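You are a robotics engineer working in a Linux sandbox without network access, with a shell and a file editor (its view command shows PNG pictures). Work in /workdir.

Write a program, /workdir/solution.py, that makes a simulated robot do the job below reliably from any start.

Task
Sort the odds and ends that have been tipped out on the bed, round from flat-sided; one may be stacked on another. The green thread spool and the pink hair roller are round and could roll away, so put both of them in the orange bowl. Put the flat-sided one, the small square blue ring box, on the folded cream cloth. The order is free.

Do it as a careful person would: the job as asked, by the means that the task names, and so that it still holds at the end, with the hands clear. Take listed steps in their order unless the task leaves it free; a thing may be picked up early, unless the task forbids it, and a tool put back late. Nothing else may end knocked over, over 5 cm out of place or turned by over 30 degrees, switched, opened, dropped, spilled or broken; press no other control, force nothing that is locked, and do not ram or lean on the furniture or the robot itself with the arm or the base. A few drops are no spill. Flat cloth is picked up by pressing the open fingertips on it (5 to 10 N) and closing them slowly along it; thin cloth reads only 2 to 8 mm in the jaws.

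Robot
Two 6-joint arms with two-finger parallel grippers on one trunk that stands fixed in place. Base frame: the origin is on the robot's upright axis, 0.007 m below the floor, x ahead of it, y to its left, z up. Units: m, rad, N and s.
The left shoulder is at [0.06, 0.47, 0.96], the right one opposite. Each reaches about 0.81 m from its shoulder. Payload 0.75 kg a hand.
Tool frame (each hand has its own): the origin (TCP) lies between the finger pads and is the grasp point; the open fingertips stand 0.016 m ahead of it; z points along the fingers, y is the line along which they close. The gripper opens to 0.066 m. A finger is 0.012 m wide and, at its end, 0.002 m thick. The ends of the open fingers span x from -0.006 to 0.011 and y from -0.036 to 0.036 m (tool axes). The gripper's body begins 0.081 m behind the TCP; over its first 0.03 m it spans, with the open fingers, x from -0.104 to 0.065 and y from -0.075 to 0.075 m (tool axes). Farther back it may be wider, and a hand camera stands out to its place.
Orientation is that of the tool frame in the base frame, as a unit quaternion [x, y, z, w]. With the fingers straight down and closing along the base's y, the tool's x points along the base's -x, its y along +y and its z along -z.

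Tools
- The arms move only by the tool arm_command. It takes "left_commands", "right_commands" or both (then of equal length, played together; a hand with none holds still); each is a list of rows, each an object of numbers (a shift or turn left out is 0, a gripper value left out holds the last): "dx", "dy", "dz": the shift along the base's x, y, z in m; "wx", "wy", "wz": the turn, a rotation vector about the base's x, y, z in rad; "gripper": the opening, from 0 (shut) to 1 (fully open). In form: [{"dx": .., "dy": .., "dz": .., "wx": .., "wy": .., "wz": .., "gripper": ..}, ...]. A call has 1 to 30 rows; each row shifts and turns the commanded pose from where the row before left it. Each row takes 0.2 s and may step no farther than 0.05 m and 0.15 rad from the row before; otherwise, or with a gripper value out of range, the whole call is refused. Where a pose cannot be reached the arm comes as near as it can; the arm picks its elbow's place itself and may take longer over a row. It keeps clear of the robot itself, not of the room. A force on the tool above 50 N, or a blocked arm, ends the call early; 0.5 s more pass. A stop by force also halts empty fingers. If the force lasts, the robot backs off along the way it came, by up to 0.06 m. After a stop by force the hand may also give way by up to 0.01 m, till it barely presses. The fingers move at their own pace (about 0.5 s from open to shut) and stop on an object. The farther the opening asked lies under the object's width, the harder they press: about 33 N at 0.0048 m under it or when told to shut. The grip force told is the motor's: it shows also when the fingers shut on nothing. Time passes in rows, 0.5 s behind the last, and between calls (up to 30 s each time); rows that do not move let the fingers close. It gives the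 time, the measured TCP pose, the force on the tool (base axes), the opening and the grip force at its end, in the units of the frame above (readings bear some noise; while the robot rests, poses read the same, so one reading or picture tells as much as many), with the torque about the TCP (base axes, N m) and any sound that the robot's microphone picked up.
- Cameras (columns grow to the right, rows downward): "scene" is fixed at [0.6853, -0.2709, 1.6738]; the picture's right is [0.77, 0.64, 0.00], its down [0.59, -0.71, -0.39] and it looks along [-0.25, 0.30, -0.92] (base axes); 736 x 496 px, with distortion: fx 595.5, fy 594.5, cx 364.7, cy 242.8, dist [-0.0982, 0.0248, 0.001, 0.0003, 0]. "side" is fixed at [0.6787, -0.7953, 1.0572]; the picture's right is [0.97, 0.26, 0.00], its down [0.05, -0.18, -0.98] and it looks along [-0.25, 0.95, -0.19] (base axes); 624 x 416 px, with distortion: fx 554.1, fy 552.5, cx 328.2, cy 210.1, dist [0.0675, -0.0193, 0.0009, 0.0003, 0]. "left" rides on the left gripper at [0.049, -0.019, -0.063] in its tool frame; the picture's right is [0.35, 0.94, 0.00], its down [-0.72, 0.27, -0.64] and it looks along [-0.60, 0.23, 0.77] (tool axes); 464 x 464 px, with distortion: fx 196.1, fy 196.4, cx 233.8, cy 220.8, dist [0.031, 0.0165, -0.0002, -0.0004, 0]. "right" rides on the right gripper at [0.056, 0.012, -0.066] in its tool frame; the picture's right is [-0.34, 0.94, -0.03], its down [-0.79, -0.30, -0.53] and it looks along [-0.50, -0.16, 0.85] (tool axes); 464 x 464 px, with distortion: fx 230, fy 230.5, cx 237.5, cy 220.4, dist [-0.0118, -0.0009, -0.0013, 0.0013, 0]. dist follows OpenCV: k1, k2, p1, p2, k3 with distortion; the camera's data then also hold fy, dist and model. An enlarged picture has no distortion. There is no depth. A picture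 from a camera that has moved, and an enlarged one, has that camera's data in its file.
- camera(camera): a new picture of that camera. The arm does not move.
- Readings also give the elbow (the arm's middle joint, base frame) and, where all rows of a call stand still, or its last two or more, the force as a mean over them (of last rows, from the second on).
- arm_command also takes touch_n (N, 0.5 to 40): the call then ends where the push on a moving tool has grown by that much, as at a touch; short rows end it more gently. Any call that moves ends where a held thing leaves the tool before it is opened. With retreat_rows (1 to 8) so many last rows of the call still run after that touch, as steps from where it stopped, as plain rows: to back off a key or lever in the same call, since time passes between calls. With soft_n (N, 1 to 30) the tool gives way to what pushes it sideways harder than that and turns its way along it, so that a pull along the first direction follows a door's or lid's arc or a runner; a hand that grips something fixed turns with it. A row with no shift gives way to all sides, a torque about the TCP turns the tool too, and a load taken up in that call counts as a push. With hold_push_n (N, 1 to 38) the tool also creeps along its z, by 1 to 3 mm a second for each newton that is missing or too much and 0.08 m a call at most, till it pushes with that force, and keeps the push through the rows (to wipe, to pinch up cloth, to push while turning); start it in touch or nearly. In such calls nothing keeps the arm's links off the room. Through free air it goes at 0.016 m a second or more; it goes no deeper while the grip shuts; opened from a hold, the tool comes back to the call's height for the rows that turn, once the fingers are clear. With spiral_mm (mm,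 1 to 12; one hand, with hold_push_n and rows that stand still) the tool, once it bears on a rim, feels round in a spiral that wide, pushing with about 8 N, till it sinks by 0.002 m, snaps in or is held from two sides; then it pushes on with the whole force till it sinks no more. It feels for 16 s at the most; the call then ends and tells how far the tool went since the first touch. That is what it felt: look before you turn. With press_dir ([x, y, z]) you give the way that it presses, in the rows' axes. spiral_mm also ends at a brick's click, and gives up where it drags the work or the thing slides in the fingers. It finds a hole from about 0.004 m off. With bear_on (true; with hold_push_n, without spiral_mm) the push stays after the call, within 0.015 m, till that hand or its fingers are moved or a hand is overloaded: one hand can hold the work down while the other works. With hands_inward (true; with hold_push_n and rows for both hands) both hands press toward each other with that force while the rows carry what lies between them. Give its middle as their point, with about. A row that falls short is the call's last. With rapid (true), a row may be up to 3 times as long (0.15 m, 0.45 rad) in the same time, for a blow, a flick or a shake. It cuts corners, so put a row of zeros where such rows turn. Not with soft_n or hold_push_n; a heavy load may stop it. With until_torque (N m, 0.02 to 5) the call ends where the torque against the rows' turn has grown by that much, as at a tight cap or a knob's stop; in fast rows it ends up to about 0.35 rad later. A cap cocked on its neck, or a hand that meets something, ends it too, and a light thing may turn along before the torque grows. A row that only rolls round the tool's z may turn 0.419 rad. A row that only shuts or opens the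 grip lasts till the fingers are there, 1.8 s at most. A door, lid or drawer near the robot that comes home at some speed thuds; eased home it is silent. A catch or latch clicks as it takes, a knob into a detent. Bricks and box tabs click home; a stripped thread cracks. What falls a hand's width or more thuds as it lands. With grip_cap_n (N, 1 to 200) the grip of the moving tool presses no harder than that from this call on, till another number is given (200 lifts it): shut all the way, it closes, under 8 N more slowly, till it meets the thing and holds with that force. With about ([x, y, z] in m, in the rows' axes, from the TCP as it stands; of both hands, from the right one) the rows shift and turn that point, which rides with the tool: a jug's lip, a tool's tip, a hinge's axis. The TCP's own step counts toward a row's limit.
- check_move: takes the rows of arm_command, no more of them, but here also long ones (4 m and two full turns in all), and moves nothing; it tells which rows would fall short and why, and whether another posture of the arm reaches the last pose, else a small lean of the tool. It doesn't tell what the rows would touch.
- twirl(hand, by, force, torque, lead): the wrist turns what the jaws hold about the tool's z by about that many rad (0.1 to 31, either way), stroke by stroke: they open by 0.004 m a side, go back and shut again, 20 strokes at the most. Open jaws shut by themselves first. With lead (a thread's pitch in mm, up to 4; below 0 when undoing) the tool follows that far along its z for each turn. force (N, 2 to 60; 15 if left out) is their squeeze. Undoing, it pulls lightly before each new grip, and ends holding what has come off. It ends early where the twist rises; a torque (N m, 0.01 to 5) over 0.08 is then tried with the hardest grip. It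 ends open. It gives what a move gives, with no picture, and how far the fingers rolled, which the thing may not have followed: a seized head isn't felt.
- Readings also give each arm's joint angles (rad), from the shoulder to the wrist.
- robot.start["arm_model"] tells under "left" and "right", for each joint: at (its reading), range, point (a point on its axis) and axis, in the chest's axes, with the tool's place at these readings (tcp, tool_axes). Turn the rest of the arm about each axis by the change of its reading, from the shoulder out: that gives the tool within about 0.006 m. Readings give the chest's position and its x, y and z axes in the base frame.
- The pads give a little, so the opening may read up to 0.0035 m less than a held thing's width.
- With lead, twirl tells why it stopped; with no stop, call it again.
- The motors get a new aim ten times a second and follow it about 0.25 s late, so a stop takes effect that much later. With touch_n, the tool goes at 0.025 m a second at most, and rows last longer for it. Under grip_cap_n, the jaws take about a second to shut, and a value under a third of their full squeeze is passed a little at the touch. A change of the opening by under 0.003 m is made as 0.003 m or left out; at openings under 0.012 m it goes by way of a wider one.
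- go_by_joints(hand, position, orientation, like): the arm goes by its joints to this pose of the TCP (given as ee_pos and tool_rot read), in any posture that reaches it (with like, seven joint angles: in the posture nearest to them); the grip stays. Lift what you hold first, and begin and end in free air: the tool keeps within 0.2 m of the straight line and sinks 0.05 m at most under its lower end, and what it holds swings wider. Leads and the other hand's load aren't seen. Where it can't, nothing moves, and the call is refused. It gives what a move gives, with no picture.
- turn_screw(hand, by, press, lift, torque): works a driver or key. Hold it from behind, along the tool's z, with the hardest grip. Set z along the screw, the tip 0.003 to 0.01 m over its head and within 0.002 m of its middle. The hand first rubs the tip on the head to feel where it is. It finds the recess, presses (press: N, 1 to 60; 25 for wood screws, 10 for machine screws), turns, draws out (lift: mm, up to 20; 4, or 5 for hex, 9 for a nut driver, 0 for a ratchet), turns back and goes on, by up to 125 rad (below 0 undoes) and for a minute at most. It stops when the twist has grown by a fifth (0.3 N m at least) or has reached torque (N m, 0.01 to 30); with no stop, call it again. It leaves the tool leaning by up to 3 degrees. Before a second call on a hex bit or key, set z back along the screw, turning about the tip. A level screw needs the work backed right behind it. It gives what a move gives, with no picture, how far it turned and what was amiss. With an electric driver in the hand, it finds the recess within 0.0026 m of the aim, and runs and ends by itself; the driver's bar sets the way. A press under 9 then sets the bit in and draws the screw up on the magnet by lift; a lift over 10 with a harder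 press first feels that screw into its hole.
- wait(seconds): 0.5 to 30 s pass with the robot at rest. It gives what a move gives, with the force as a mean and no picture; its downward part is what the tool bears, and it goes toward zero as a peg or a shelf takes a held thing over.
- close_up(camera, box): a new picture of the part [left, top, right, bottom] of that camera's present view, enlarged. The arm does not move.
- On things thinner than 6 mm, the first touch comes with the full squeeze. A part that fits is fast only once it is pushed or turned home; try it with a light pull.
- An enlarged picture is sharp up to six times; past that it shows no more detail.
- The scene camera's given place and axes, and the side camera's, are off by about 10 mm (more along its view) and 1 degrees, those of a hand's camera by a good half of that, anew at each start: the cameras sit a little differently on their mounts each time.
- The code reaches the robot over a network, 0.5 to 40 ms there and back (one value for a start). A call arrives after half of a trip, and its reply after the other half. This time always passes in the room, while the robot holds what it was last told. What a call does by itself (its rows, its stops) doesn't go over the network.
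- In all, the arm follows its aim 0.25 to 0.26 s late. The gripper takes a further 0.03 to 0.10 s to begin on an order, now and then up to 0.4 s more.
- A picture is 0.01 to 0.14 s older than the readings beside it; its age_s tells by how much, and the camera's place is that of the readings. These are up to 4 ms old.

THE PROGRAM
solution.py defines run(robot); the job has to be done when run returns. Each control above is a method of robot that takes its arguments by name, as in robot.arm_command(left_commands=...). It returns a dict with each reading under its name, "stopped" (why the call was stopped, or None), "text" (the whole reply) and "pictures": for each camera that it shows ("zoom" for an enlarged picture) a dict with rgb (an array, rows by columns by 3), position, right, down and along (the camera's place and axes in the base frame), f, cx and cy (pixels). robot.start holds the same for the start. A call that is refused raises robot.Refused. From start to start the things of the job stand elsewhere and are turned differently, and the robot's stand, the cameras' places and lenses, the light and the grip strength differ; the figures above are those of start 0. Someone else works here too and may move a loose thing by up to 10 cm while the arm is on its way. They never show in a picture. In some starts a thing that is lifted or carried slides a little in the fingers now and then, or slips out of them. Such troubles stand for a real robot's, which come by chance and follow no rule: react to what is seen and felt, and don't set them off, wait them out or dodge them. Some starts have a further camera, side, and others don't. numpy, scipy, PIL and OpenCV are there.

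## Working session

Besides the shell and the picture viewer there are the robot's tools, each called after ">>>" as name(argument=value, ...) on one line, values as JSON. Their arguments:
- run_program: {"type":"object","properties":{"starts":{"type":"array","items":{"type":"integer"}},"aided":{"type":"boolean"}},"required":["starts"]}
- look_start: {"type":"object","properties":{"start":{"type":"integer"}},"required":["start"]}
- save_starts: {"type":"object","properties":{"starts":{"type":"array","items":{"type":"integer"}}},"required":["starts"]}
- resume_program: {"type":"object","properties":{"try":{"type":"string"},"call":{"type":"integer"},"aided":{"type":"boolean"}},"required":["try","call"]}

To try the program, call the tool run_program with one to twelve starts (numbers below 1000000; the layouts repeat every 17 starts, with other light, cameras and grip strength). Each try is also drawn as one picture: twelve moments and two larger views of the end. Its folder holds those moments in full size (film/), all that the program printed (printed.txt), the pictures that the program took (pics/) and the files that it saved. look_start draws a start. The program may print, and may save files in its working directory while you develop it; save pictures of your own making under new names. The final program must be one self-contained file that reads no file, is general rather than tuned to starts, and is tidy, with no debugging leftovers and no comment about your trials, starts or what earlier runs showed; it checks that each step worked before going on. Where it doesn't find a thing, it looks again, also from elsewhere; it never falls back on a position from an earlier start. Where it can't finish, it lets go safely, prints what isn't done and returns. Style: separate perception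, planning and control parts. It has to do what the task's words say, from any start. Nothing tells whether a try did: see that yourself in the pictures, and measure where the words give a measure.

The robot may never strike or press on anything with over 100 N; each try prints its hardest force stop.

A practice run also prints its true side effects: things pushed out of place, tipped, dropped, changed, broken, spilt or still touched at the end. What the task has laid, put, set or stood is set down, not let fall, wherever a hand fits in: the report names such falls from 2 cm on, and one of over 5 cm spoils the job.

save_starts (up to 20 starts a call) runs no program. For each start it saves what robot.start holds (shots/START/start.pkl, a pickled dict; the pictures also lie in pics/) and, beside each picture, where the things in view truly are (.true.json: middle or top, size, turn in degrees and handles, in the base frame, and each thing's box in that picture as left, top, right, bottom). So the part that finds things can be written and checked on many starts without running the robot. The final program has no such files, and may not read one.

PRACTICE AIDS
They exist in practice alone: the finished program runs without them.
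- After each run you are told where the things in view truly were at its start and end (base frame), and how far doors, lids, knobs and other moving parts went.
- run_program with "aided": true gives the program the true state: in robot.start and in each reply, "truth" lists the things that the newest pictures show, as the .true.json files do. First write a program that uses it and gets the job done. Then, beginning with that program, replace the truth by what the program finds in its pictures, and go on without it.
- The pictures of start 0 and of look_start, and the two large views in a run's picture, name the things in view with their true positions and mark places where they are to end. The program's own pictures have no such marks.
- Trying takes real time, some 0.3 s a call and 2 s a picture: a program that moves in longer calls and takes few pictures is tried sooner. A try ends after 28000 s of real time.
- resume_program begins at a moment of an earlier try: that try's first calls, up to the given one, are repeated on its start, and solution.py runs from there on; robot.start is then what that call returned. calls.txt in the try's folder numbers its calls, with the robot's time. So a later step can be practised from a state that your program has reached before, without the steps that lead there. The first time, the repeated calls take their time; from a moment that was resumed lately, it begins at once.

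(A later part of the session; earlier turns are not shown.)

```bash
cd /workdir/dev; cat p2_perception.py | head -420
```

```text
# ======================================================================================
# Perception
# ======================================================================================

SURE, PLAUSIBLE = 0.58, 0.4  # qualities of a fit: one that ends the search, the least that counts
LEAST_SHOWN = 0.3            # the share of an outline that has to be in view


def ramp(value, zero, one):
    return np.clip((value - zero) / (one - zero), 0, 1)


# How strongly a pixel has each colour, from log(R/G) and log(G/B) relative to the bedding's.
COLOURS = {
    "orange": lambda r, y: ramp(r, 0.15, 0.45) * ramp(y, -0.03, 0.12),
    "blue": lambda r, y: ramp(r + y, -0.06, -0.35) * ramp(y, 0.05, -0.05),
    "green": lambda r, y: ramp(y - r, 0.15, 0.4) * ramp(r, 0.03, -0.12) * ramp(y, -0.03, 0.1),
    "cream": lambda r, y: ramp(y - 0.5 * r, 0.02, 0.11) * ramp(abs(r - 0.05), 0.2, 0.1) * ramp(y, 0.5, 0.3),
    "tan": lambda r, y: ramp(y, 0.12, 0.33) * ramp(r, 0.02, 0.1) * ramp(r, 0.55, 0.42),
    "pink": lambda r, y: 2 * ramp(r - 0.4 * y, 0.0, 0.18) * ramp(r, 0.4, 0.27) * ramp(y, 0.27, 0.15),
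}


def sample(image, px):
    return cv2.remap(image, px.astype(np.float32), None, cv2.INTER_LINEAR,
                     borderMode=cv2.BORDER_REPLICATE)


def stated_pose(data):
    axes = np.array([data["right"], data["down"], data["along"]]).T
    return Pose(np.array(data["position"], float), Rotation.from_matrix(axes).as_matrix())


class Picture:
    """A picture with its lens and colour maps. Its camera sits at `mount` on a `carrier`."""

    def __init__(self, data, source, carrier, mount=Pose(np.zeros(3), np.eye(3))):
        self.source, self.carrier, self.mount = source, carrier, mount
        self.pose = carrier @ mount
        self.focal = np.array([data["f"], data.get("fy", data["f"])])
        self.middle = np.array([data["cx"], data["cy"]])
        self.dist = np.array(data.get("dist", np.zeros(5)), float)
        self.rgb = cv2.GaussianBlur(np.asarray(data["rgb"], np.float32), (0, 0), 0.7)
        self.size = np.array(self.rgb.shape[1::-1])
        log = np.log(self.rgb + 8)
        self.light = log.mean(2)
        self.chroma = log[..., :2] - log[..., 1:]
        self.chroma -= self._bedding_chroma()
        self.maps = {"dark": -self.light}

    def _bedding_chroma(self):
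        lit = (self.light > np.percentile(self.light, 35)) & (self.rgb.max(2) < 250)
        count, red, yellow = np.histogram2d(*self.chroma[lit].T, 60, [(-0.3, 0.3)] * 2)
        count = cv2.GaussianBlur(count, (0, 0), 2)
        peaks = (count == cv2.dilate(count, np.ones((9, 9)))) & (count >= 0.15 * count.max())
        best = np.array(np.unravel_index(count.argmax(), count.shape))
        # Where the cream cloth fills the view, the bedding is the less yellow peak beside it.
        paler = [peak for peak in np.argwhere(peaks) if length(best - peak - [6, 16]) < 8]
        i, j = paler[0] if paler else best
        return np.float32([red[i], yellow[j]]) + 0.005

    def colour(self, name):
        if name not in self.maps:
            self.maps[name] = COLOURS[name](self.chroma[..., 0], self.chroma[..., 1])
        return self.maps[name]

    def pose_with(self, error):
        return (self.carrier + error) @ self.mount

    def project(self, points):
        v = (points - self.pose.p) @ self.pose.R
        x, y = np.moveaxis(np.clip(v[..., :2] / np.maximum(v[..., 2:], 1e-3), -20, 20), -1, 0)
        k1, k2, p1, p2, k3 = self.dist
        r2 = np.minimum(x * x + y * y, 3.0)
        gain = 1 + r2 * (k1 + r2 * (k2 + r2 * k3))
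        bent = np.stack([x * gain + 2 * p1 * x * y + p2 * (r2 + 2 * x * x),
                         y * gain + 2 * p2 * x * y + p1 * (r2 + 2 * y * y)], -1)
        return bent * self.focal + self.middle

    def ray(self, pixel):
        bent = (pixel - self.middle) / self.focal
        x, y = cv2.undistortPoints(bent.reshape(1, 1, 2), np.eye(3), self.dist)[0, 0]
        return unit(self.pose.R @ [x, y, 1.0])

    def frames(self, points, border=4):
        px = self.project(points)
        return ((px > border) & (px < self.size - 1 - border)).all(-1)

    def pixels_per_metre(self, point):
        return self.focal[0] / max((point - self.pose.p) @ self.pose.R[:, 2], 0.03)


class Outline:
    """The outline of one convex part in a picture."""

    def __init__(self, picture, colour, points):
        px = picture.project(points)
        order = cv2.convexHull(px.astype(np.float32), returnPoints=False)[:, 0]
        order = np.r_[order, order[0]]
        self.colour, self.px, self.points = colour, px[order], points[order]
        sides = np.diff(self.px, axis=0)
        self.normals = unit(sides[:, ::-1] * [1, -1])
        self.arc = np.r_[0, np.cumsum(np.clip(length(sides), 1e-6, 500))]

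    def covers(self, px, margin=0.0):
        return (px @ self.normals.T - (self.px[:-1] * self.normals).sum(1)).max(1) < margin

    def spread(self, spacing):
        """Evenly spaced points (in space) on the outline and their outward ways in the picture."""
        count = max(8, int(self.arc[-1] / spacing))
        at = (np.arange(count) + 0.5) * self.arc[-1] / count
        points = np.stack([np.interp(at, self.arc, c) for c in self.points.T], 1)
        return points, self.normals[np.searchsorted(self.arc, at) - 1]


def outlines(picture, thing, pose):
    """The outlines of a thing's parts, the nearest first. The first part carries the others."""
    eye = pose.inverse() @ picture.pose.p
    ranked = [(0.0, *thing.parts[0])]
    for colour, points in thing.parts[1:]:
        outward = points.mean(0)
        in_front = eye @ outward > (points @ outward).min()
        ranked.append((-length(outward) if in_front else length(outward), colour, points))
    ranked.sort(key=lambda part: part[0])
    return [Outline(picture, colour, pose @ points) for _, colour, points in ranked]


def find_edges(picture, px, normals, inner, outer, reach):
    """Offset and strength of the best edge, from colour inner to outer, along each normal."""
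    step, pad = max(0.7, reach / 8), 5
    offsets = np.arange(-8 - pad, 9 + pad) * step
    lines = px[:, None] + offsets[:, None] * normals[:, None]
    aside = (normals[:, ::-1] * [1, -1])[:, None] * max(1, step)

    def profile(image, rows=slice(None)):
        return sum(sample(image, lines[rows] + k * aside[rows]) for k in (-1, 0, 1)) / 3

    def fall(values, k):
        return values[:, pad - k:pad - k + 17] - values[:, pad + k:pad + k + 17]

    rgb = profile(picture.rgb)
    contrast = length(fall(rgb, 1)) / (rgb.mean((1, 2))[:, None] + 30)
    agreement = np.full(contrast.shape, 0.5)
    for inside, outside in set(zip(inner, outer)):
        if inside != outside:
            rows = (inner == inside) & (outer == outside)
            signal = profile(picture.colour(inside), rows)
            if outside and inside != "dark":
                signal = signal - profile(picture.colour(outside), rows)
            drop = np.mean([fall(signal, k) for k in range(2, pad + 1)], 0)
            agreement[rows] = np.clip(0.2 + 1.8 * drop, 0, 1)
    offsets, rows = offsets[pad:-pad], np.arange(len(px))[:, None]
    strength = agreement * contrast / (contrast + 0.1)
    best = (strength * np.exp(-0.5 * (offsets / reach) ** 2))[:, 1:-1].argmax(1) + 1
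    for _ in range(2):
        best = np.clip(best + contrast[rows, best[:, None] + [-1, 0, 1]].argmax(1) - 1, 1, 15)
    before, at, after = contrast[rows, best[:, None] + [-1, 0, 1]].T
    fine = np.clip(0.5 * (after - before) / np.maximum(2 * at - before - after, 1e-6), -0.5, 0.5)
    return offsets[best] + fine * step, strength[rows[:, 0], best]


def edge_support(strength, miss, tolerance):
    return np.minimum(strength / 0.4, 1) * np.exp(-0.5 * (miss / tolerance) ** 2)


def fit_mount(picture, opening):
    """Where a hand camera truly sits in the tool frame, from the fingers' outlines in its picture.

    Returns the quality of the fit and the mount.
    """
    points, ways = [], []
    for side in (1, -1):
        bends = (FINGER_OUTLINE + Y * opening / 2) * [1, side, 1]
        for a, b, count in zip(bends, bends[1:], (16, 4, 16)):
            points.append(np.linspace(a, b, count + 2)[1:-1])
            ways.append(np.tile(side * (a - b) / 100, (count, 1)))
    points, ways = np.vstack(points), np.vstack(ways)

    def seen(change, shifts=0.0):
        tool = picture.pose @ (picture.mount + change).inverse()
        px, on = (picture.project(tool @ (points + way - shifts)) for way in (0.0, ways))
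        return px, unit((on - px)[..., ::-1] * [1, -1])

    span = np.arange(-0.024, 0.0241, 0.0015)
    shifts = corners(span[4:-4], span[4:-4], span) @ picture.mount.R.T
    px, normals = seen(np.zeros(6), shifts[:, None])
    light = np.maximum(picture.light, np.percentile(picture.light, 70) - 1.0)
    score = np.clip(sample(light, px + 4 * normals) - sample(light, px - 4 * normals), -0.2, 0.35).mean(1)
    colours = np.full(len(points), "dark"), np.full(len(points), "")
    prior, fits = 1e4 * np.eye(6), []
    for _ in range(10):
        change = np.r_[shifts[score.argmax()], 0, 0, 0]
        score[length(shifts - change[:3]) < 0.004] = -1
        for reach in (8, 6, 4, 3, 2):
            px, normals = seen(change)
            offset, strength = find_edges(picture, px, normals, *colours, reach)
            J = np.stack([((seen(change + 1e-5 * e)[0] - px) * normals).sum(1) / 1e-5 for e in np.eye(6)], 1)
            weighted = J.T * strength ** 2 / (1 + (2 * offset / reach) ** 2) ** 2
            change = change + np.linalg.solve(weighted @ J + prior, weighted @ offset - prior @ change)
        fits.append((edge_support(strength, offset, 0.7).mean(), picture.mount + change))
    return max(fits, key=lambda fit: fit[0])


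@dataclass
class Sighting:
    """A model's fit to a picture, at the model's own size."""
    pose: Pose = None
    information: np.ndarray = None
    quality: float = 0.0


def best_of(sightings):
    return max(sightings, key=lambda sighting: sighting.quality, default=Sighting())


class Finder:
    """Looks for one thing in one picture."""

    def __init__(self, picture, thing, hiders, allowed):
        self.picture, self.thing, self.hiders, self.allowed = picture, thing, hiders, allowed

    def visible(self, points):
        seen = self.picture.frames(points)
        for solid in self.hiders:
            seen &= ~solid.hides(points, self.picture.pose.p)
        return seen

    def contour(self, pose):
        """Points on the model's edges, their outward ways, and the colours within and without."""
        parts = outlines(self.picture, self.thing, pose)
        spacing = max(2.0, sum(part.arc[-1] for part in parts) / 200)
        pieces = []
        for k, part in enumerate(parts):
            points, normals = part.spread(spacing)
            px = self.picture.project(points)
            free = np.ones(len(px), bool)
            for nearer in parts[:k]:
                free &= ~nearer.covers(px, 0.5)
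            outer = np.full(len(px), "", object)
            for farther in parts[:k:-1]:
                outer[farther.covers(px + 1.5 * normals)] = farther.colour
            inner = np.full(len(px), part.colour, object)
            pieces.append([column[free] for column in (points, normals, inner, outer)])
        return [np.concatenate(column) for column in zip(*pieces)]

    def shown(self, pose):
        return self.visible(self.contour(pose)[0]).mean()

    def fit(self, guess):
        """Draw the model from a guess onto the picture's edges."""
        picture, pose = self.picture, guess
        prior = np.diag(np.repeat([0.03, 0.2], 3) ** -2.0)
        reaches = (5, 4, 3, 2, 1.5, 1, 1) if self.thing.is_small else (16, 12, 8, 6, 4, 3, 3)
        for millimetres in reaches:
            contour = self.contour(pose)
            seen = self.visible(contour[0])
            if seen.sum() < 10 or seen.mean() < 0.8 * LEAST_SHOWN:
                return Sighting()
            points, normals, inner, outer = (column[seen] for column in contour)
            px = picture.project(points)
            reach = max(2.0, millimetres / 1000 * picture.pixels_per_metre(pose.p))
            offset, strength = find_edges(picture, px, normals, inner, outer, reach)
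            moved = picture.project(points[:, None] + 1e-5 * np.eye(3)) - px[:, None]
            slope = (moved * normals[:, None]).sum(2) / 1e-5
            J = np.c_[slope, np.cross(points - pose.p, slope)]
            miss, pull = offset, prior @ (pose - guess)
            for spread in (1.0, 0.6, 0.4):
                weighted = J.T * (2 * strength / reach / (1 + (miss / (spread * reach)) ** 2)) ** 2
                change = np.linalg.solve(weighted @ J + prior, weighted @ offset - pull)
                miss = offset - J @ change
            pose = pose + change
        if not self.allowed(pose):
            return Sighting()
        support = np.average(edge_support(strength, miss, reach / 2), weights=np.where(inner == outer, 0.3, 1))
        within = (px - 1.5 * reach * normals)[None]
        tint = sum(ramp(sample(picture.colour(name), within), 0.1, 0.5) for name in set(inner) - {"dark"})
        tint = np.minimum(tint, 1)[0][inner != "dark"].mean() if np.ndim(tint) else 0.0
        return Sighting(pose, weighted @ J, support * min(1.0, 0.4 + 0.8 * tint) * min(1.0, 0.7 + 0.5 * seen.mean()))

    def slide(self, guess, reach):
        """Shift a guess across the view to where its colours match best: score and pose."""
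        picture = self.picture
        parts = outlines(picture, self.thing, guess)
        scale = picture.pixels_per_metre(guess.p)
        rim, far = max(2, int(0.004 * scale)), min(200, int(reach * scale))
        px = np.vstack([part.px for part in parts])
        corner = np.floor(px.min(0)).astype(int) - rim - 1
        size = np.ceil(px.max(0)).astype(int) + rim + 2 - corner
        if size.max() > 900:
            return 0.0, guess
        names = sorted({part.colour for part in parts})
        labels = np.zeros(size[::-1], np.uint8)
        for part in parts[::-1]:
            polygon = np.round((part.px - corner) * 16).astype(np.int32)
            cv2.fillConvexPoly(labels, polygon, names.index(part.colour) + 1, shift=4)
        score = np.zeros((2 * far + 1, 2 * far + 1), np.float32)
        for label in np.unique(labels)[1:]:
            inside = (labels == label).astype(np.float32)
            around = cv2.dilate(inside, np.ones((2 * rim + 1, 2 * rim + 1))) - inside
            kernel = (inside - around * inside.sum() / around.sum()) / np.count_nonzero(labels)
            window = cv2.warpAffine(picture.colour(names[label - 1]), np.c_[np.eye(2), far - corner],
                                    (size + 2 * far).tolist(), borderMode=cv2.BORDER_REPLICATE)
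            score += cv2.matchTemplate(window, kernel.astype(np.float32), cv2.TM_CCORR)
        _, top, _, at = cv2.minMaxLoc(score)
        ray = picture.ray(picture.project(guess.p) + at - far)
        return top, Pose(picture.pose.p + ray * length(guess.p - picture.pose.p), guess.R)

    def polish(self, best, twins=True):
        """Try the look-alike poses of a fit and poses close by."""
        if best.quality > 0.15 and twins:
            rival = best_of(self.fit(Pose(best.pose.p, best.pose.R @ R)) for R in self.thing.twins)
            if rival.quality > best.quality + 0.03:
                best = rival
        for jolt in np.random.default_rng(0).normal(size=(8, 6)) * np.repeat([0.0025, 0.12], 3):
            if 0.15 < best.quality < 0.75:
                best = best_of([best, self.fit(best.pose + jolt)])
        return best

    def near(self, expected, reach):
        """The thing at or near the pose where it is expected."""
        eye = self.picture.pose.p
        guess = Pose(eye + (expected.p - eye) / self.thing.scale, expected.R)
        best = best_of([self.fit(guess), self.fit(self.slide(guess, reach)[1])])
        return self.polish(best, twins=best.quality < SURE)

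    def at_spot(self, spot, levels):
        """The thing in any stance on the line of sight to a spot, resting on one of the levels."""
        eye, guesses = self.picture.pose.p, []
        for level in levels:
            for R in self.thing.stances:
                height = level + np.abs(self.thing.skin @ R[2]).max()
                middle = eye + (spot - eye) * (height - eye[2]) / (spot[2] - eye[2])
                guesses.append(self.slide(Pose(middle, R), 0.015 + 0.3 * self.thing.size[0]))
        guesses.sort(key=lambda guess: -guess[0])
        return self.polish(best_of(self.fit(pose) for _, pose in guesses[:6]))

    def spots(self, level, count=3):
        """The places over the bed where the thing's colours stand out most."""
        cell = 0.003
        xs, ys = np.meshgrid(np.arange(0.15, 0.95, cell), np.arange(-0.8, 0.8, cell))
        grid = np.dstack([xs, ys, np.full(xs.shape, level + self.thing.size[1] / 2)])
        names = {colour for colour, _ in self.thing.parts[:2]} - {"dark", "tan"} or {"tan"}
        tint = np.minimum(sum(self.picture.colour(name) for name in names), 1.2)
        tint = tint * ramp(self.picture.light - np.percentile(self.picture.light, 75), -2.2, -1.6)
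        plan = sample(tint, self.picture.project(grid)) * self.picture.frames(grid, 0)
        plan = cv2.morphologyEx(plan, cv2.MORPH_OPEN, np.ones((3, 3)))
        sigma = 0.3 * self.thing.size[0] / cell
        response = cv2.GaussianBlur(plan, (0, 0), sigma) - 1.3 * cv2.GaussianBlur(plan, (0, 0), 2.5 * sigma)
        spots = []
        while len(spots) < count and response.max() > 0.05:
            spot = grid[np.unravel_index(response.argmax(), response.shape)]
            response[length(grid - spot) < 0.02 + 0.5 * self.thing.size[0]] = 0
            if self.visible(spot + ring(self.thing.size[0] / 2, count=8)).any():
                spots.append(spot)
        return spots


class World:
    """What is known of the things, and of the errors of the scene camera and of the arms."""

    ARM_SPREAD = np.repeat([0.008, 0.06], 3)
    SCENE_SPREAD = np.repeat([0.012, 0.015], 3)
    FRESH_SPREAD = np.repeat([0.04, 0.15], 3)

    def __init__(self):
        self.bowl, self.cloth, self.box = make_bowl(), make_cloth(), make_box()
        self.spool, self.roller, self.cork = make_spool(), make_roller(), make_cork()
        self.things = [self.bowl, self.spool, self.box, self.cloth, self.roller, self.cork]
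        self.errors = {source: np.zeros(6) for source in ("scene", *HANDS)}
        self.last_carrier = {}
        spreads = {"scene": self.SCENE_SPREAD, **dict.fromkeys(HANDS, self.ARM_SPREAD),
                   **dict.fromkeys(self.things, np.r_[self.FRESH_SPREAD, 0.03])}
        ends = np.cumsum([len(spread) for spread in spreads.values()])
        self.index = {key: np.arange(end - len(spreads[key]), end) for key, end in zip(spreads, ends)}
        self.covariance = np.diag(np.concatenate(list(spreads.values())) ** 2)

    def others(self, *left_out):
        return [thing for thing in self.things if thing.found and thing not in left_out]

    def level(self, near=None):
        """The height of the bed, from the things that rest on it; None before any is seen."""
        feet = np.array([thing.pose.p - UP * thing.size[1] / 2
                         for thing in (self.bowl, self.cloth, self.box, self.cork) if thing.pose is not None])
        if len(feet) == 0:
            return None
        weights = None if near is None else (0.02 + length(feet[:, :2] - near[:2])) ** -2.0
        return np.average(feet[:, 2], weights=weights)

    def spread(self, key):
        return np.sqrt(np.diag(self.covariance)[self.index[key]])

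    def begin(self, picture):
        """Allow for what may have changed since the last picture: an arm's error goes with its posture."""
        for thing in self.things:
            rows = self.index[thing][:6]
            self.covariance[rows, rows] += np.repeat([0.0004, 0.007], 3) ** 2
        if picture.source in HANDS:
            way = picture.carrier - self.last_carrier.get(picture.source, picture.carrier)
            self.last_carrier[picture.source] = picture.carrier
            travel = 0.1 + length(way[:3]) / 0.3 + length(way[3:]) / 1.0
            renewed = np.minimum(np.repeat([0.55, 0.35], 3) * travel, np.repeat([0.7, 0.45], 3))
            rows = self.index[picture.source]
            self._fade(rows, np.sqrt(1 - renewed ** 2), renewed * self.ARM_SPREAD)
            self.errors[picture.source] *= np.sqrt(1 - renewed ** 2)

    def _fade(self, rows, kept, added):
        self.covariance[rows] *= kept[:, None]
        self.covariance[:, rows] *= kept
        self.covariance[rows, rows] += added ** 2

    def relocate(self, thing, pose, spread=FRESH_SPREAD):
        thing.pose, thing.found = pose, True
        self._fade(self.index[thing][:6], np.zeros(6), spread)

    def absorb(self, thing, picture, sighting):
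        """Merge a sighting; one that cannot be reconciled means that the thing has been moved."""
        if thing.pose is None or not self._update(thing, picture, sighting, gate=30):
            self.relocate(thing, sighting.pose)
            self._update(thing, picture, sighting, gate=np.inf)
        thing.found = True
```

```bash
cd /workdir/dev; sed -n '420,600p' p2_perception.py; cat p3_planning.py
```

```text
        thing.found = True

    def _update(self, thing, picture, sighting, gate):
        sight = sighting.pose.p - picture.pose.p
        noise = np.linalg.inv(sighting.information + 0.1 * np.eye(6))
        noise += np.diag(np.repeat([0.0003 + 0.0006 * length(sight), 0.025], 3) * thing.vagueness) ** 2
        noise[:3, :3] += np.outer(sight, sight) * (0.01 * thing.vagueness) ** 2

        def miss(change):
            camera = picture.pose_with(self.errors[picture.source] + change[:6])
            relative = camera.inverse() @ (thing.pose + change[6:])
            expected = picture.pose @ Pose(relative.p / (thing.scale + change[12]), relative.R)
            seen = sighting.pose
            if thing.is_round:
                seen = Pose(seen.p, swing(expected.R[:, 2], seen.R[:, 2]) @ expected.R)
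            return seen - expected

        rows = np.r_[self.index[picture.source], self.index[thing]]
        change = np.zeros(len(self.covariance))
        for _ in range(3):
            left = miss(change[rows])
            H = np.stack([(left - miss(change[rows] + 1e-6 * e)) / 1e-6 for e in np.eye(13)], 1)
            surprise = left + H @ change[rows]
            cross = self.covariance[:, rows] @ H.T
            weight = np.linalg.inv(H @ cross[rows] + noise)
            change = cross @ weight @ surprise
        if surprise @ weight @ surprise > gate:
            return False
        self.covariance -= cross @ weight @ cross.T
        self.covariance = (self.covariance + self.covariance.T) / 2
        for source in self.errors:
            self.errors[source] += change[self.index[source]]
        for other in self.things:
            if other.pose is not None:
                other.pose = other.pose + change[self.index[other]]
                other.scale += change[self.index[other][6]]
        return True

    def is_home(self, thing, home):
        """Whether the thing is in the bowl, or wholly on the cloth."""
        if not (thing.found and home.found):
            return False
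        x, y, z = np.abs(home.pose.inverse() @ thing.pose.p) / home.scale
        if home is self.bowl:
            return np.hypot(x, y) < 0.06 and z < 0.06
        return x < 0.045 and y < 0.05 and z < 0.06


class Eyes:
    """Takes the pictures and keeps the world up to date with them."""

    def __init__(self, robot, world, arms):
        self.robot, self.world, self.arms = robot, world, arms
        self.stated_mounts, self.mounts = {}, {}
        self.mount_fits = {hand: [] for hand in HANDS}

    def _finder(self, picture, thing, allowed=None):
        world = self.world
        picture.pose = picture.pose_with(world.errors[picture.source])
        hiders = [solid.at(other.pose) for other in world.others(thing) for solid in other.solids]
        for arm in self.arms.values():
            if picture.source == arm.hand:
                tool = picture.carrier + world.errors[arm.hand]
                hiders += [solid.at(tool) for solid in hand_solids(arm.opening)[-2:]]
                if arm.load not in (None, thing):
                    hiders += [solid.at(tool @ arm.grip) for solid in arm.load.solids]
            elif picture.source == "scene":
                hiders += arm.solids()
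        level = world.level()

        def over_the_bed(pose):
            return level is None or -0.05 < pose.p[2] - level - thing.size[1] / 2 < 0.09

        return Finder(picture, thing, hiders, allowed or over_the_bed)

    def _scene_picture(self, data):
        return Picture(data, "scene", stated_pose(data))

    def _close_up(self, whole, spot, taken):
        """An enlarged picture round a spot, one of those taken if the spot is well within it."""
        for picture in taken:
            if picture.frames(spot, 0.05 * picture.pixels_per_metre(spot)):
                return picture
        half = 0.08 * whole.pixels_per_metre(spot)
        middle = np.clip(whole.project(spot), half, whole.size - half)
        box = np.r_[middle - half, middle + half].astype(int).tolist()
        taken.append(self._scene_picture(self.robot.close_up(camera="scene", box=box)["pictures"]["zoom"]))
        return taken[-1]

    def _seek(self, thing, whole, enlarge, anywhere):
        """Look for a thing where it was, then wherever its colours show. Tells if it was seen."""
        world, tries = self.world, []
        if thing.pose is not None and self._finder(whole, thing).shown(thing.pose) > LEAST_SHOWN:
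            picture = enlarge(thing.pose.p)
            doubt = length(world.spread(whole.source)[3:]) * length(thing.pose.p - whole.pose.p)
            tries.append((self._finder(picture, thing).near(thing.pose, 0.02 + 1.5 * doubt), picture))
        if anywhere and not (tries and tries[0][0].quality > SURE):
            known = world.level()
            shoulder = self.arms["right"].model.shoulder[2]
            levels = [known] if known is not None else list(shoulder - [0.25, 0.4, 0.1])
            if thing.is_round and thing.grip and whole.source in HANDS:
                levels.append(levels[0] + world.box.size[1])
            for spot in self._finder(whole, thing).spots(levels[0]):
                picture = enlarge(spot)
                tries.append((self._finder(picture, thing).at_spot(spot, levels), picture))
                if tries[-1][0].quality > SURE:
                    break
        sighting, picture = max(tries, key=lambda t: t[0].quality, default=(Sighting(), None))
        if sighting.quality < PLAUSIBLE:
            return False
        world.absorb(thing, picture, sighting)
        return True

    def survey(self):
        """Find every thing anew with the scene camera."""
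        whole = self._scene_picture(self.robot.camera(camera="scene")["pictures"]["scene"])
        self.world.begin(whole)
        taken = []
        for thing in self.world.things:
            def enlarge(spot):
                return self._close_up(whole, spot, taken) if thing.is_small else whole
            thing.found = self._seek(thing, whole, enlarge, anywhere=True)

    def calibrate(self, arm):
        """Fit the hand camera's mount to one more picture. Tells if two good fits agree."""
        data = self.robot.camera(camera=arm.hand)["pictures"][arm.hand]
        stated = self.stated_mounts.setdefault(arm.hand, arm.read.inverse() @ stated_pose(data))
        fits = self.mount_fits[arm.hand]
        fits.append(fit_mount(Picture(data, arm.hand, arm.read, stated), arm.opening))
        fits.sort(key=lambda fit: -fit[0])
        quality, self.mounts[arm.hand] = fits[0]
        return quality > 0.8 and any(length(mount.p - fits[0][1].p) < 0.0015 for _, mount in fits[1:])

    def glance(self, arm, wanted=()):
        """Look with a hand's camera; wanted things are sought all over the view. Returns those seen."""
        data = self.robot.camera(camera=arm.hand)["pictures"][arm.hand]
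        carrier = stated_pose(data) @ self.stated_mounts[arm.hand].inverse()
        picture = Picture(data, arm.hand, carrier, self.mounts[arm.hand])
        self.world.begin(picture)
        seen = [arm.load] if arm.load and self._see_grip(arm, picture) else []
        for thing in self.world.things:
            if thing is not arm.load and (thing.found or thing in wanted):
                if self._seek(thing, picture, lambda spot: picture, anywhere=thing in wanted):
                    seen.append(thing)
        return seen

    def _see_grip(self, arm, picture):
        """Measure how the carried thing sits in the fingers."""
        tool = picture.carrier + self.world.errors[arm.hand]
        finder = self._finder(picture, arm.load, lambda pose: length(pose.p - tool.p) < 0.05)
        sighting = finder.near(tool @ arm.grip, 0.015)
        if sighting.quality < PLAUSIBLE:
            return False
        eye = picture.pose.p
        arm.grip = tool.inverse() @ Pose(eye + (sighting.pose.p - eye) * arm.load.scale, sighting.pose.R)
        return True


# ======================================================================================
# Planning
# ======================================================================================

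PITCHES = np.radians(np.arange(-45, 46, 5))  # leans of the hand about its closing line
HOVER = 0.05                                 # the last stop above a grasp


class ArmModel:
    """Kinematics of one arm: waist, upper arm from the vertical, elbow bend, and the three of the wrist."""

    def __init__(self, start, hand):
        model = start["arm_model"][hand]
        chest = Pose(np.array(start["chest position"]), np.array(start["chest axes"]).T)
        self.shoulder, elbow, wrist = chest @ np.array(model["point"])[[1, 3, 5]]
        self.upper, self.fore = length(elbow - self.shoulder), length(wrist - elbow)
        self.hand = length(chest @ np.array(model["tcp"]) - wrist)
        lean = np.arccos((elbow - self.shoulder)[2] / self.upper)
        self.most_lean = lean + model["range"][1][1] - model["at"][1]

    def angles(self, p, R):
        """The joint angles for one tool pose or for many."""
        x, y, z = (p - self.hand * R[..., 2] - self.shoulder).T
        cosine = (x * x + y * y + z * z - self.upper ** 2 - self.fore ** 2) / (2 * self.upper * self.fore)
        bend = np.arccos(np.clip(cosine, -1, 1))
        lean = np.arctan2(np.hypot(x, y), z) - np.arctan2(self.fore * np.sin(bend),
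                                                          self.upper + self.fore * np.cos(bend))
        waist = np.arctan2(y, x)
        forearm = Rotation.from_euler("ZY", np.stack([waist, lean + bend], -1)).as_matrix()
        M = np.swapaxes(forearm, -1, -2) @ R
        return np.stack([waist, lean, bend, np.arctan2(M[..., 1, 2], M[..., 0, 2]),
                         np.arccos(np.clip(M[..., 2, 2], -1, 1)), np.arctan2(M[..., 2, 1], -M[..., 2, 0])], -1)

    def links(self, angles):
        """The frames of the upper arm, the forearm and the tool."""
        waist, lean, bend = angles[:3]
        upper = Pose(self.shoulder, turn(UP * waist) @ turn(Y * lean))
        fore = upper @ Pose(UP * self.upper, turn(Y * bend))
        wrist = fore @ Pose(UP * self.fore, Rotation.from_euler("ZYZ", angles[3:]).as_matrix())
        return upper, fore, wrist.shifted(wrist.R[:, 2] * self.hand)

    def strain(self, p, R):
        """How awkward tool poses are for the arm; infinite where it cannot take them."""
        _, _, bend, twist, pitch, roll = self.angles(p, R).T
        wrist = p - self.hand * R[..., 2] - self.shoulder
        out, up = length(wrist[..., :2]), wrist[..., 2]
        lean = np.minimum(np.arctan2(out, up), self.most_lean)
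        spare = self.fore - np.hypot(out - self.upper * np.sin(lean), up - self.upper * np.cos(lean))
        possible = (spare > 0.004) & (bend < 1.95) & (abs(twist) < 1.4) & (abs(roll) < 2.1)
        possible &= (pitch > 0.25) & (pitch < 2.1)
        cost = 2 * ramp(spare, 0.025, 0.004) ** 2 + 2 * ramp(pitch, 0.55, 0.25) ** 2
        return np.where(possible, cost + 0.25 * roll ** 2 + 0.5 * twist ** 2, np.inf)

    def facing(self, point, pitch=0.0):
        """The hand pointing down over a point, leaning away from the shoulder by pitch."""
        x, y, _ = point - self.shoulder
        return turn(UP * np.arctan2(y, x)) @ turn(Y * (np.pi - pitch))


@dataclass
class Option:
    cost: float = np.inf
    pose: Pose = None


@dataclass
class Site:
    """Where a thing may be set down: points on a surface, with what each of them costs."""
    points: np.ndarray
    costs: np.ndarray
    normal: np.ndarray


def tool_frames(closings, up):
    """Tool orientations (closing line by pitch) that point against `up` at zero pitch."""
    y = np.repeat(closings[:, None], len(PITCHES), 1)
    down = unit(y * (y @ up)[..., None] - up)
    z = down * np.cos(PITCHES)[:, None] - np.cross(y, down) * np.sin(PITCHES)[:, None]
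    return np.stack([np.cross(y, z), y, z], -1)


def way_up(pose):
    """The steepest way out that keeps a thing midway between the fingers."""
    return unit(UP - pose.R[:, 1] * pose.R[2, 1])


def crowding(solids, pose, obstacles):
    """What it costs to bring bodies (tool frame) down to a pose past the obstacle points."""
    near = obstacles[length(obstacles[:, :2] - pose.p[:2]) < 0.17]
    if len(near) == 0:
        return 0.0
    swept = np.vstack([pose.inverse() @ (near - rise * way_up(pose)) for rise in (0, 0.015, 0.035, 0.06)])
    gap = min(solid.distance(swept).min() for solid in solids)
    return np.inf if gap < -0.006 else 6 * (max(0.0, 0.015 - gap) / 0.012) ** 2


def departure(p, R, kept):
    """What it costs to give up the pose that the hand is already heading for."""
    if kept is None:
        return 0.0
    return 2 * np.sqrt(np.maximum(3 - (R * kept.R).sum((-1, -2)), 0)) + 30 * length(p - kept.p)


def cheapest(p, R, costs, surcharge, limit=300):
    """The pose with the least cost plus surcharge; the surcharge is worked out only while it can matter."""
    best = Option()
    for k in np.argsort(costs)[:limit]:
        if costs[k] >= best.cost:
            break
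        pose = Pose(p[k], R[k])
        best = min(best, Option(costs[k] + surcharge(pose), pose), key=lambda option: option.cost)
    return best


class Planner:
    """Chooses the poses of one arm."""

    def __init__(self, world, hand, model):
        self.world, self.hand, self.model = world, hand, model

    def strain(self, p, R):
        error = self.world.errors[self.hand]
        return self.model.strain(p - error[:3], turn(-error[3:]) @ R)

    def obstacles(self, thing):
        others = self.world.others(thing, self.world.cloth)
        return np.vstack([np.empty((0, 3))] + [other.surface() for other in others])

    def viewpoint(self, point, distance):
        """An easy pose from which the hand points at a place, or comes as near to it as it can."""
        inward = unit((self.model.shoulder - point) * [1, 1, 0])
        pitch, short = (a.ravel() for a in np.meshgrid(np.radians(range(0, 36, 5)), np.arange(0, 0.6, 0.02)))
        R = np.array([self.model.facing(point, angle) for angle in pitch])
        p = point - distance * R[..., 2] + (0.02 + short[:, None]) * inward
        k = np.argmin(self.strain(p, R) + 3 * pitch ** 2 + 30 * short)
        return Pose(p[k], R[k])

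    def grasps(self, thing, kept=None):
        """The best grasp of a thing for each pitch of the hand."""
        closings, costs, point = self._closings(thing)
        frames = tool_frames(closings, UP)
        solids, obstacles = hand_solids(FULL_OPENING), self.obstacles(thing)
        options = []
        for k, pitch in enumerate(PITCHES):
            R = frames[:, k]
            p = point - R @ PAD
            cost = costs + 3 * pitch ** 2 + self.strain(p, R) + departure(p, R, kept)
            options.append(cheapest(p, R, cost, lambda pose: crowding(solids, pose, obstacles)))
        return sorted((o for o in options if o.cost < np.inf), key=lambda option: option.cost)

    @staticmethod
    def _closings(thing):
        """The lines along which the fingers may close on a thing, their costs, and the point to take."""
        R, point = thing.pose.R, thing.pose.p
        if thing.is_round:
            lines = ring(1, count=36) @ R.T
            costs = 6 * lines[:, 2] ** 2
            if abs(R[2, 2]) > 0.7:
                point = point + R[:, 2] * np.sign(R[2, 2]) * (thing.scale * thing.size[1] / 2 - 0.018)
        else:
            lines, costs = [], []
            for face, cost in ((0, 0.0), (1, 30.0), (2, 0.0)):  # the clasp sticks out along y
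                for skew in corners([0], [-0.14, -0.07, 0, 0.07, 0.14], [-0.14, -0.07, 0, 0.07, 0.14]):
                    line = R @ unit(np.roll(X + skew, face))
                    lines += [line, -line]
                    costs += [cost + 90 * skew @ skew] * 2
            lines, costs = np.array(lines), np.array(costs)
        level = np.abs(lines[:, 2]) < 0.5
        return lines[level], costs[level], point

    def placement(self, thing, grip, site, kept=None):
        """The best pose in which to set down a thing that sits in the hand as `grip` says."""
        flat = swing(UP, site.normal)
        closings = unit(np.vstack([ring(1, z, 24) for z in (0, 0.1, -0.1)])) @ flat.T
        R = tool_frames(closings, site.normal).reshape(-1, 3, 3)
        normal = site.normal @ R
        upright = normal @ grip.R
        depth = -(normal @ (grip.R @ thing.skin.T)).min(1) * thing.scale
        if thing.is_round:
            lean = np.arccos(np.minimum(np.abs(upright[:, 2]), 1))
            toppling = 1.0 + 100 * (depth - thing.size[0] / 2)
            costs = np.minimum((lean / 0.2) ** 2, toppling)
        else:
            lean = np.arccos(np.minimum(np.abs(upright).max(1), 1))
            costs = (lean / 0.08) ** 2 + 15 * (1 - np.round(upright[:, 2]))
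        costs += 3 * np.arccos(-R[:, 2, 2].clip(-1, 1)) ** 2 + 20 * normal[:, 1] ** 2
        offsets = depth[:, None] * site.normal - R @ grip.p
        p = (offsets[:, None] + site.points).reshape(-1, 3)
        R = np.repeat(R, len(site.points), 0)
        costs = (costs[:, None] + site.costs).ravel() + self.strain(p, R) + departure(p, R, kept)
        solids = hand_solids(release_opening(thing)) + [solid.at(grip) for solid in thing.solids]
        obstacles = self.obstacles(thing)
        return cheapest(p, R, costs, lambda pose: crowding(solids, pose, obstacles))

    def transfer(self, thing, site, kept=None):
        """The grasp with which a thing is best taken and set down on a site."""
        best = Option()
        for grasp in self.grasps(thing, kept):
            if grasp.cost >= best.cost:
                break
            place = self.placement(thing, seated(thing, grasp.pose), site)
            best = min(best, Option(grasp.cost + place.cost, grasp.pose), key=lambda option: option.cost)
        return best


def release_opening(thing):
    return min(FULL_OPENING, thing.size[0] + 0.018)


def seated(thing, tool):
    """A thing's pose in the tool frame once the closing fingers have centred and squared it."""
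    grip = tool.inverse() @ thing.pose
    if thing.is_round:
        square = swing(grip.R[:, 2], unit(grip.R[:, 2] * [1, 0, 1]))
    else:
        face = grip.R[:, np.abs(grip.R[1]).argmax()]
        square = swing(face * np.sign(face[1]), Y)
    return Pose((PAD + square @ (grip.p - PAD)) * [1, 0, 1], square @ grip.R)


def room_costs(world, thing, points, *ignored):
    """What it costs to stand a thing on each point, for its nearness to the other things."""
    costs = np.zeros(len(points))
    for other in world.others(thing, *ignored):
        gap = length(points[:, None, :2] - other.surface()[:, :2]).min(1) - thing.size[0] / 2
        costs += 10 * ramp(gap, 0.025, 0.0) ** 2
    return costs


def home_site(world, thing, home):
    """The floor of the bowl, or the middle of the cloth."""
    if home is world.bowl:
        spots = np.vstack([ring(0, count=1), ring(0.015, count=6), ring(0.028, count=12)])
        points = home.pose @ (home.scale * (spots - UP * (home.size[1] / 2 - 0.004)))
        more_to_come = any(other is not thing and not world.is_home(other, home)
                           for other in (world.spool, world.roller))
        costs = 50 * (0.028 - length(spots)) if more_to_come else 10 * length(spots)
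    else:
        spots = np.vstack([ring(0, count=1), ring(0.014, count=8), ring(0.028, count=12)])
        points = home.pose @ (spots + UP * home.size[1] / 2)
        costs = (length(spots) / 0.02) ** 2
    return Site(points, costs + room_costs(world, thing, points, home), home.pose.R[:, 2])


def relay_site(world, thing, receiver):
    """Free places on the bed, between bowl and cloth, from where the other arm can take a thing on."""
    ends = world.bowl.foot(), world.cloth.foot()
    aside = unit(np.cross(UP, ends[1] - ends[0]))
    points = np.vstack([np.linspace(*ends, 25) + k * aside for k in (-0.06, -0.03, 0, 0.03)])
    points[:, 2] = [world.level(point) for point in points]
    stretch = length(points[:, :2] - receiver.shoulder[:2])
    costs = room_costs(world, thing, points) + (np.maximum(stretch - 0.55, 0) / 0.05) ** 2
    costs[length(points[:, :2] - world.bowl.pose.p[:2]) < 0.12] = np.inf
    best = np.argsort(costs)[:16]
    return Site(points[best], costs[best], UP)
```

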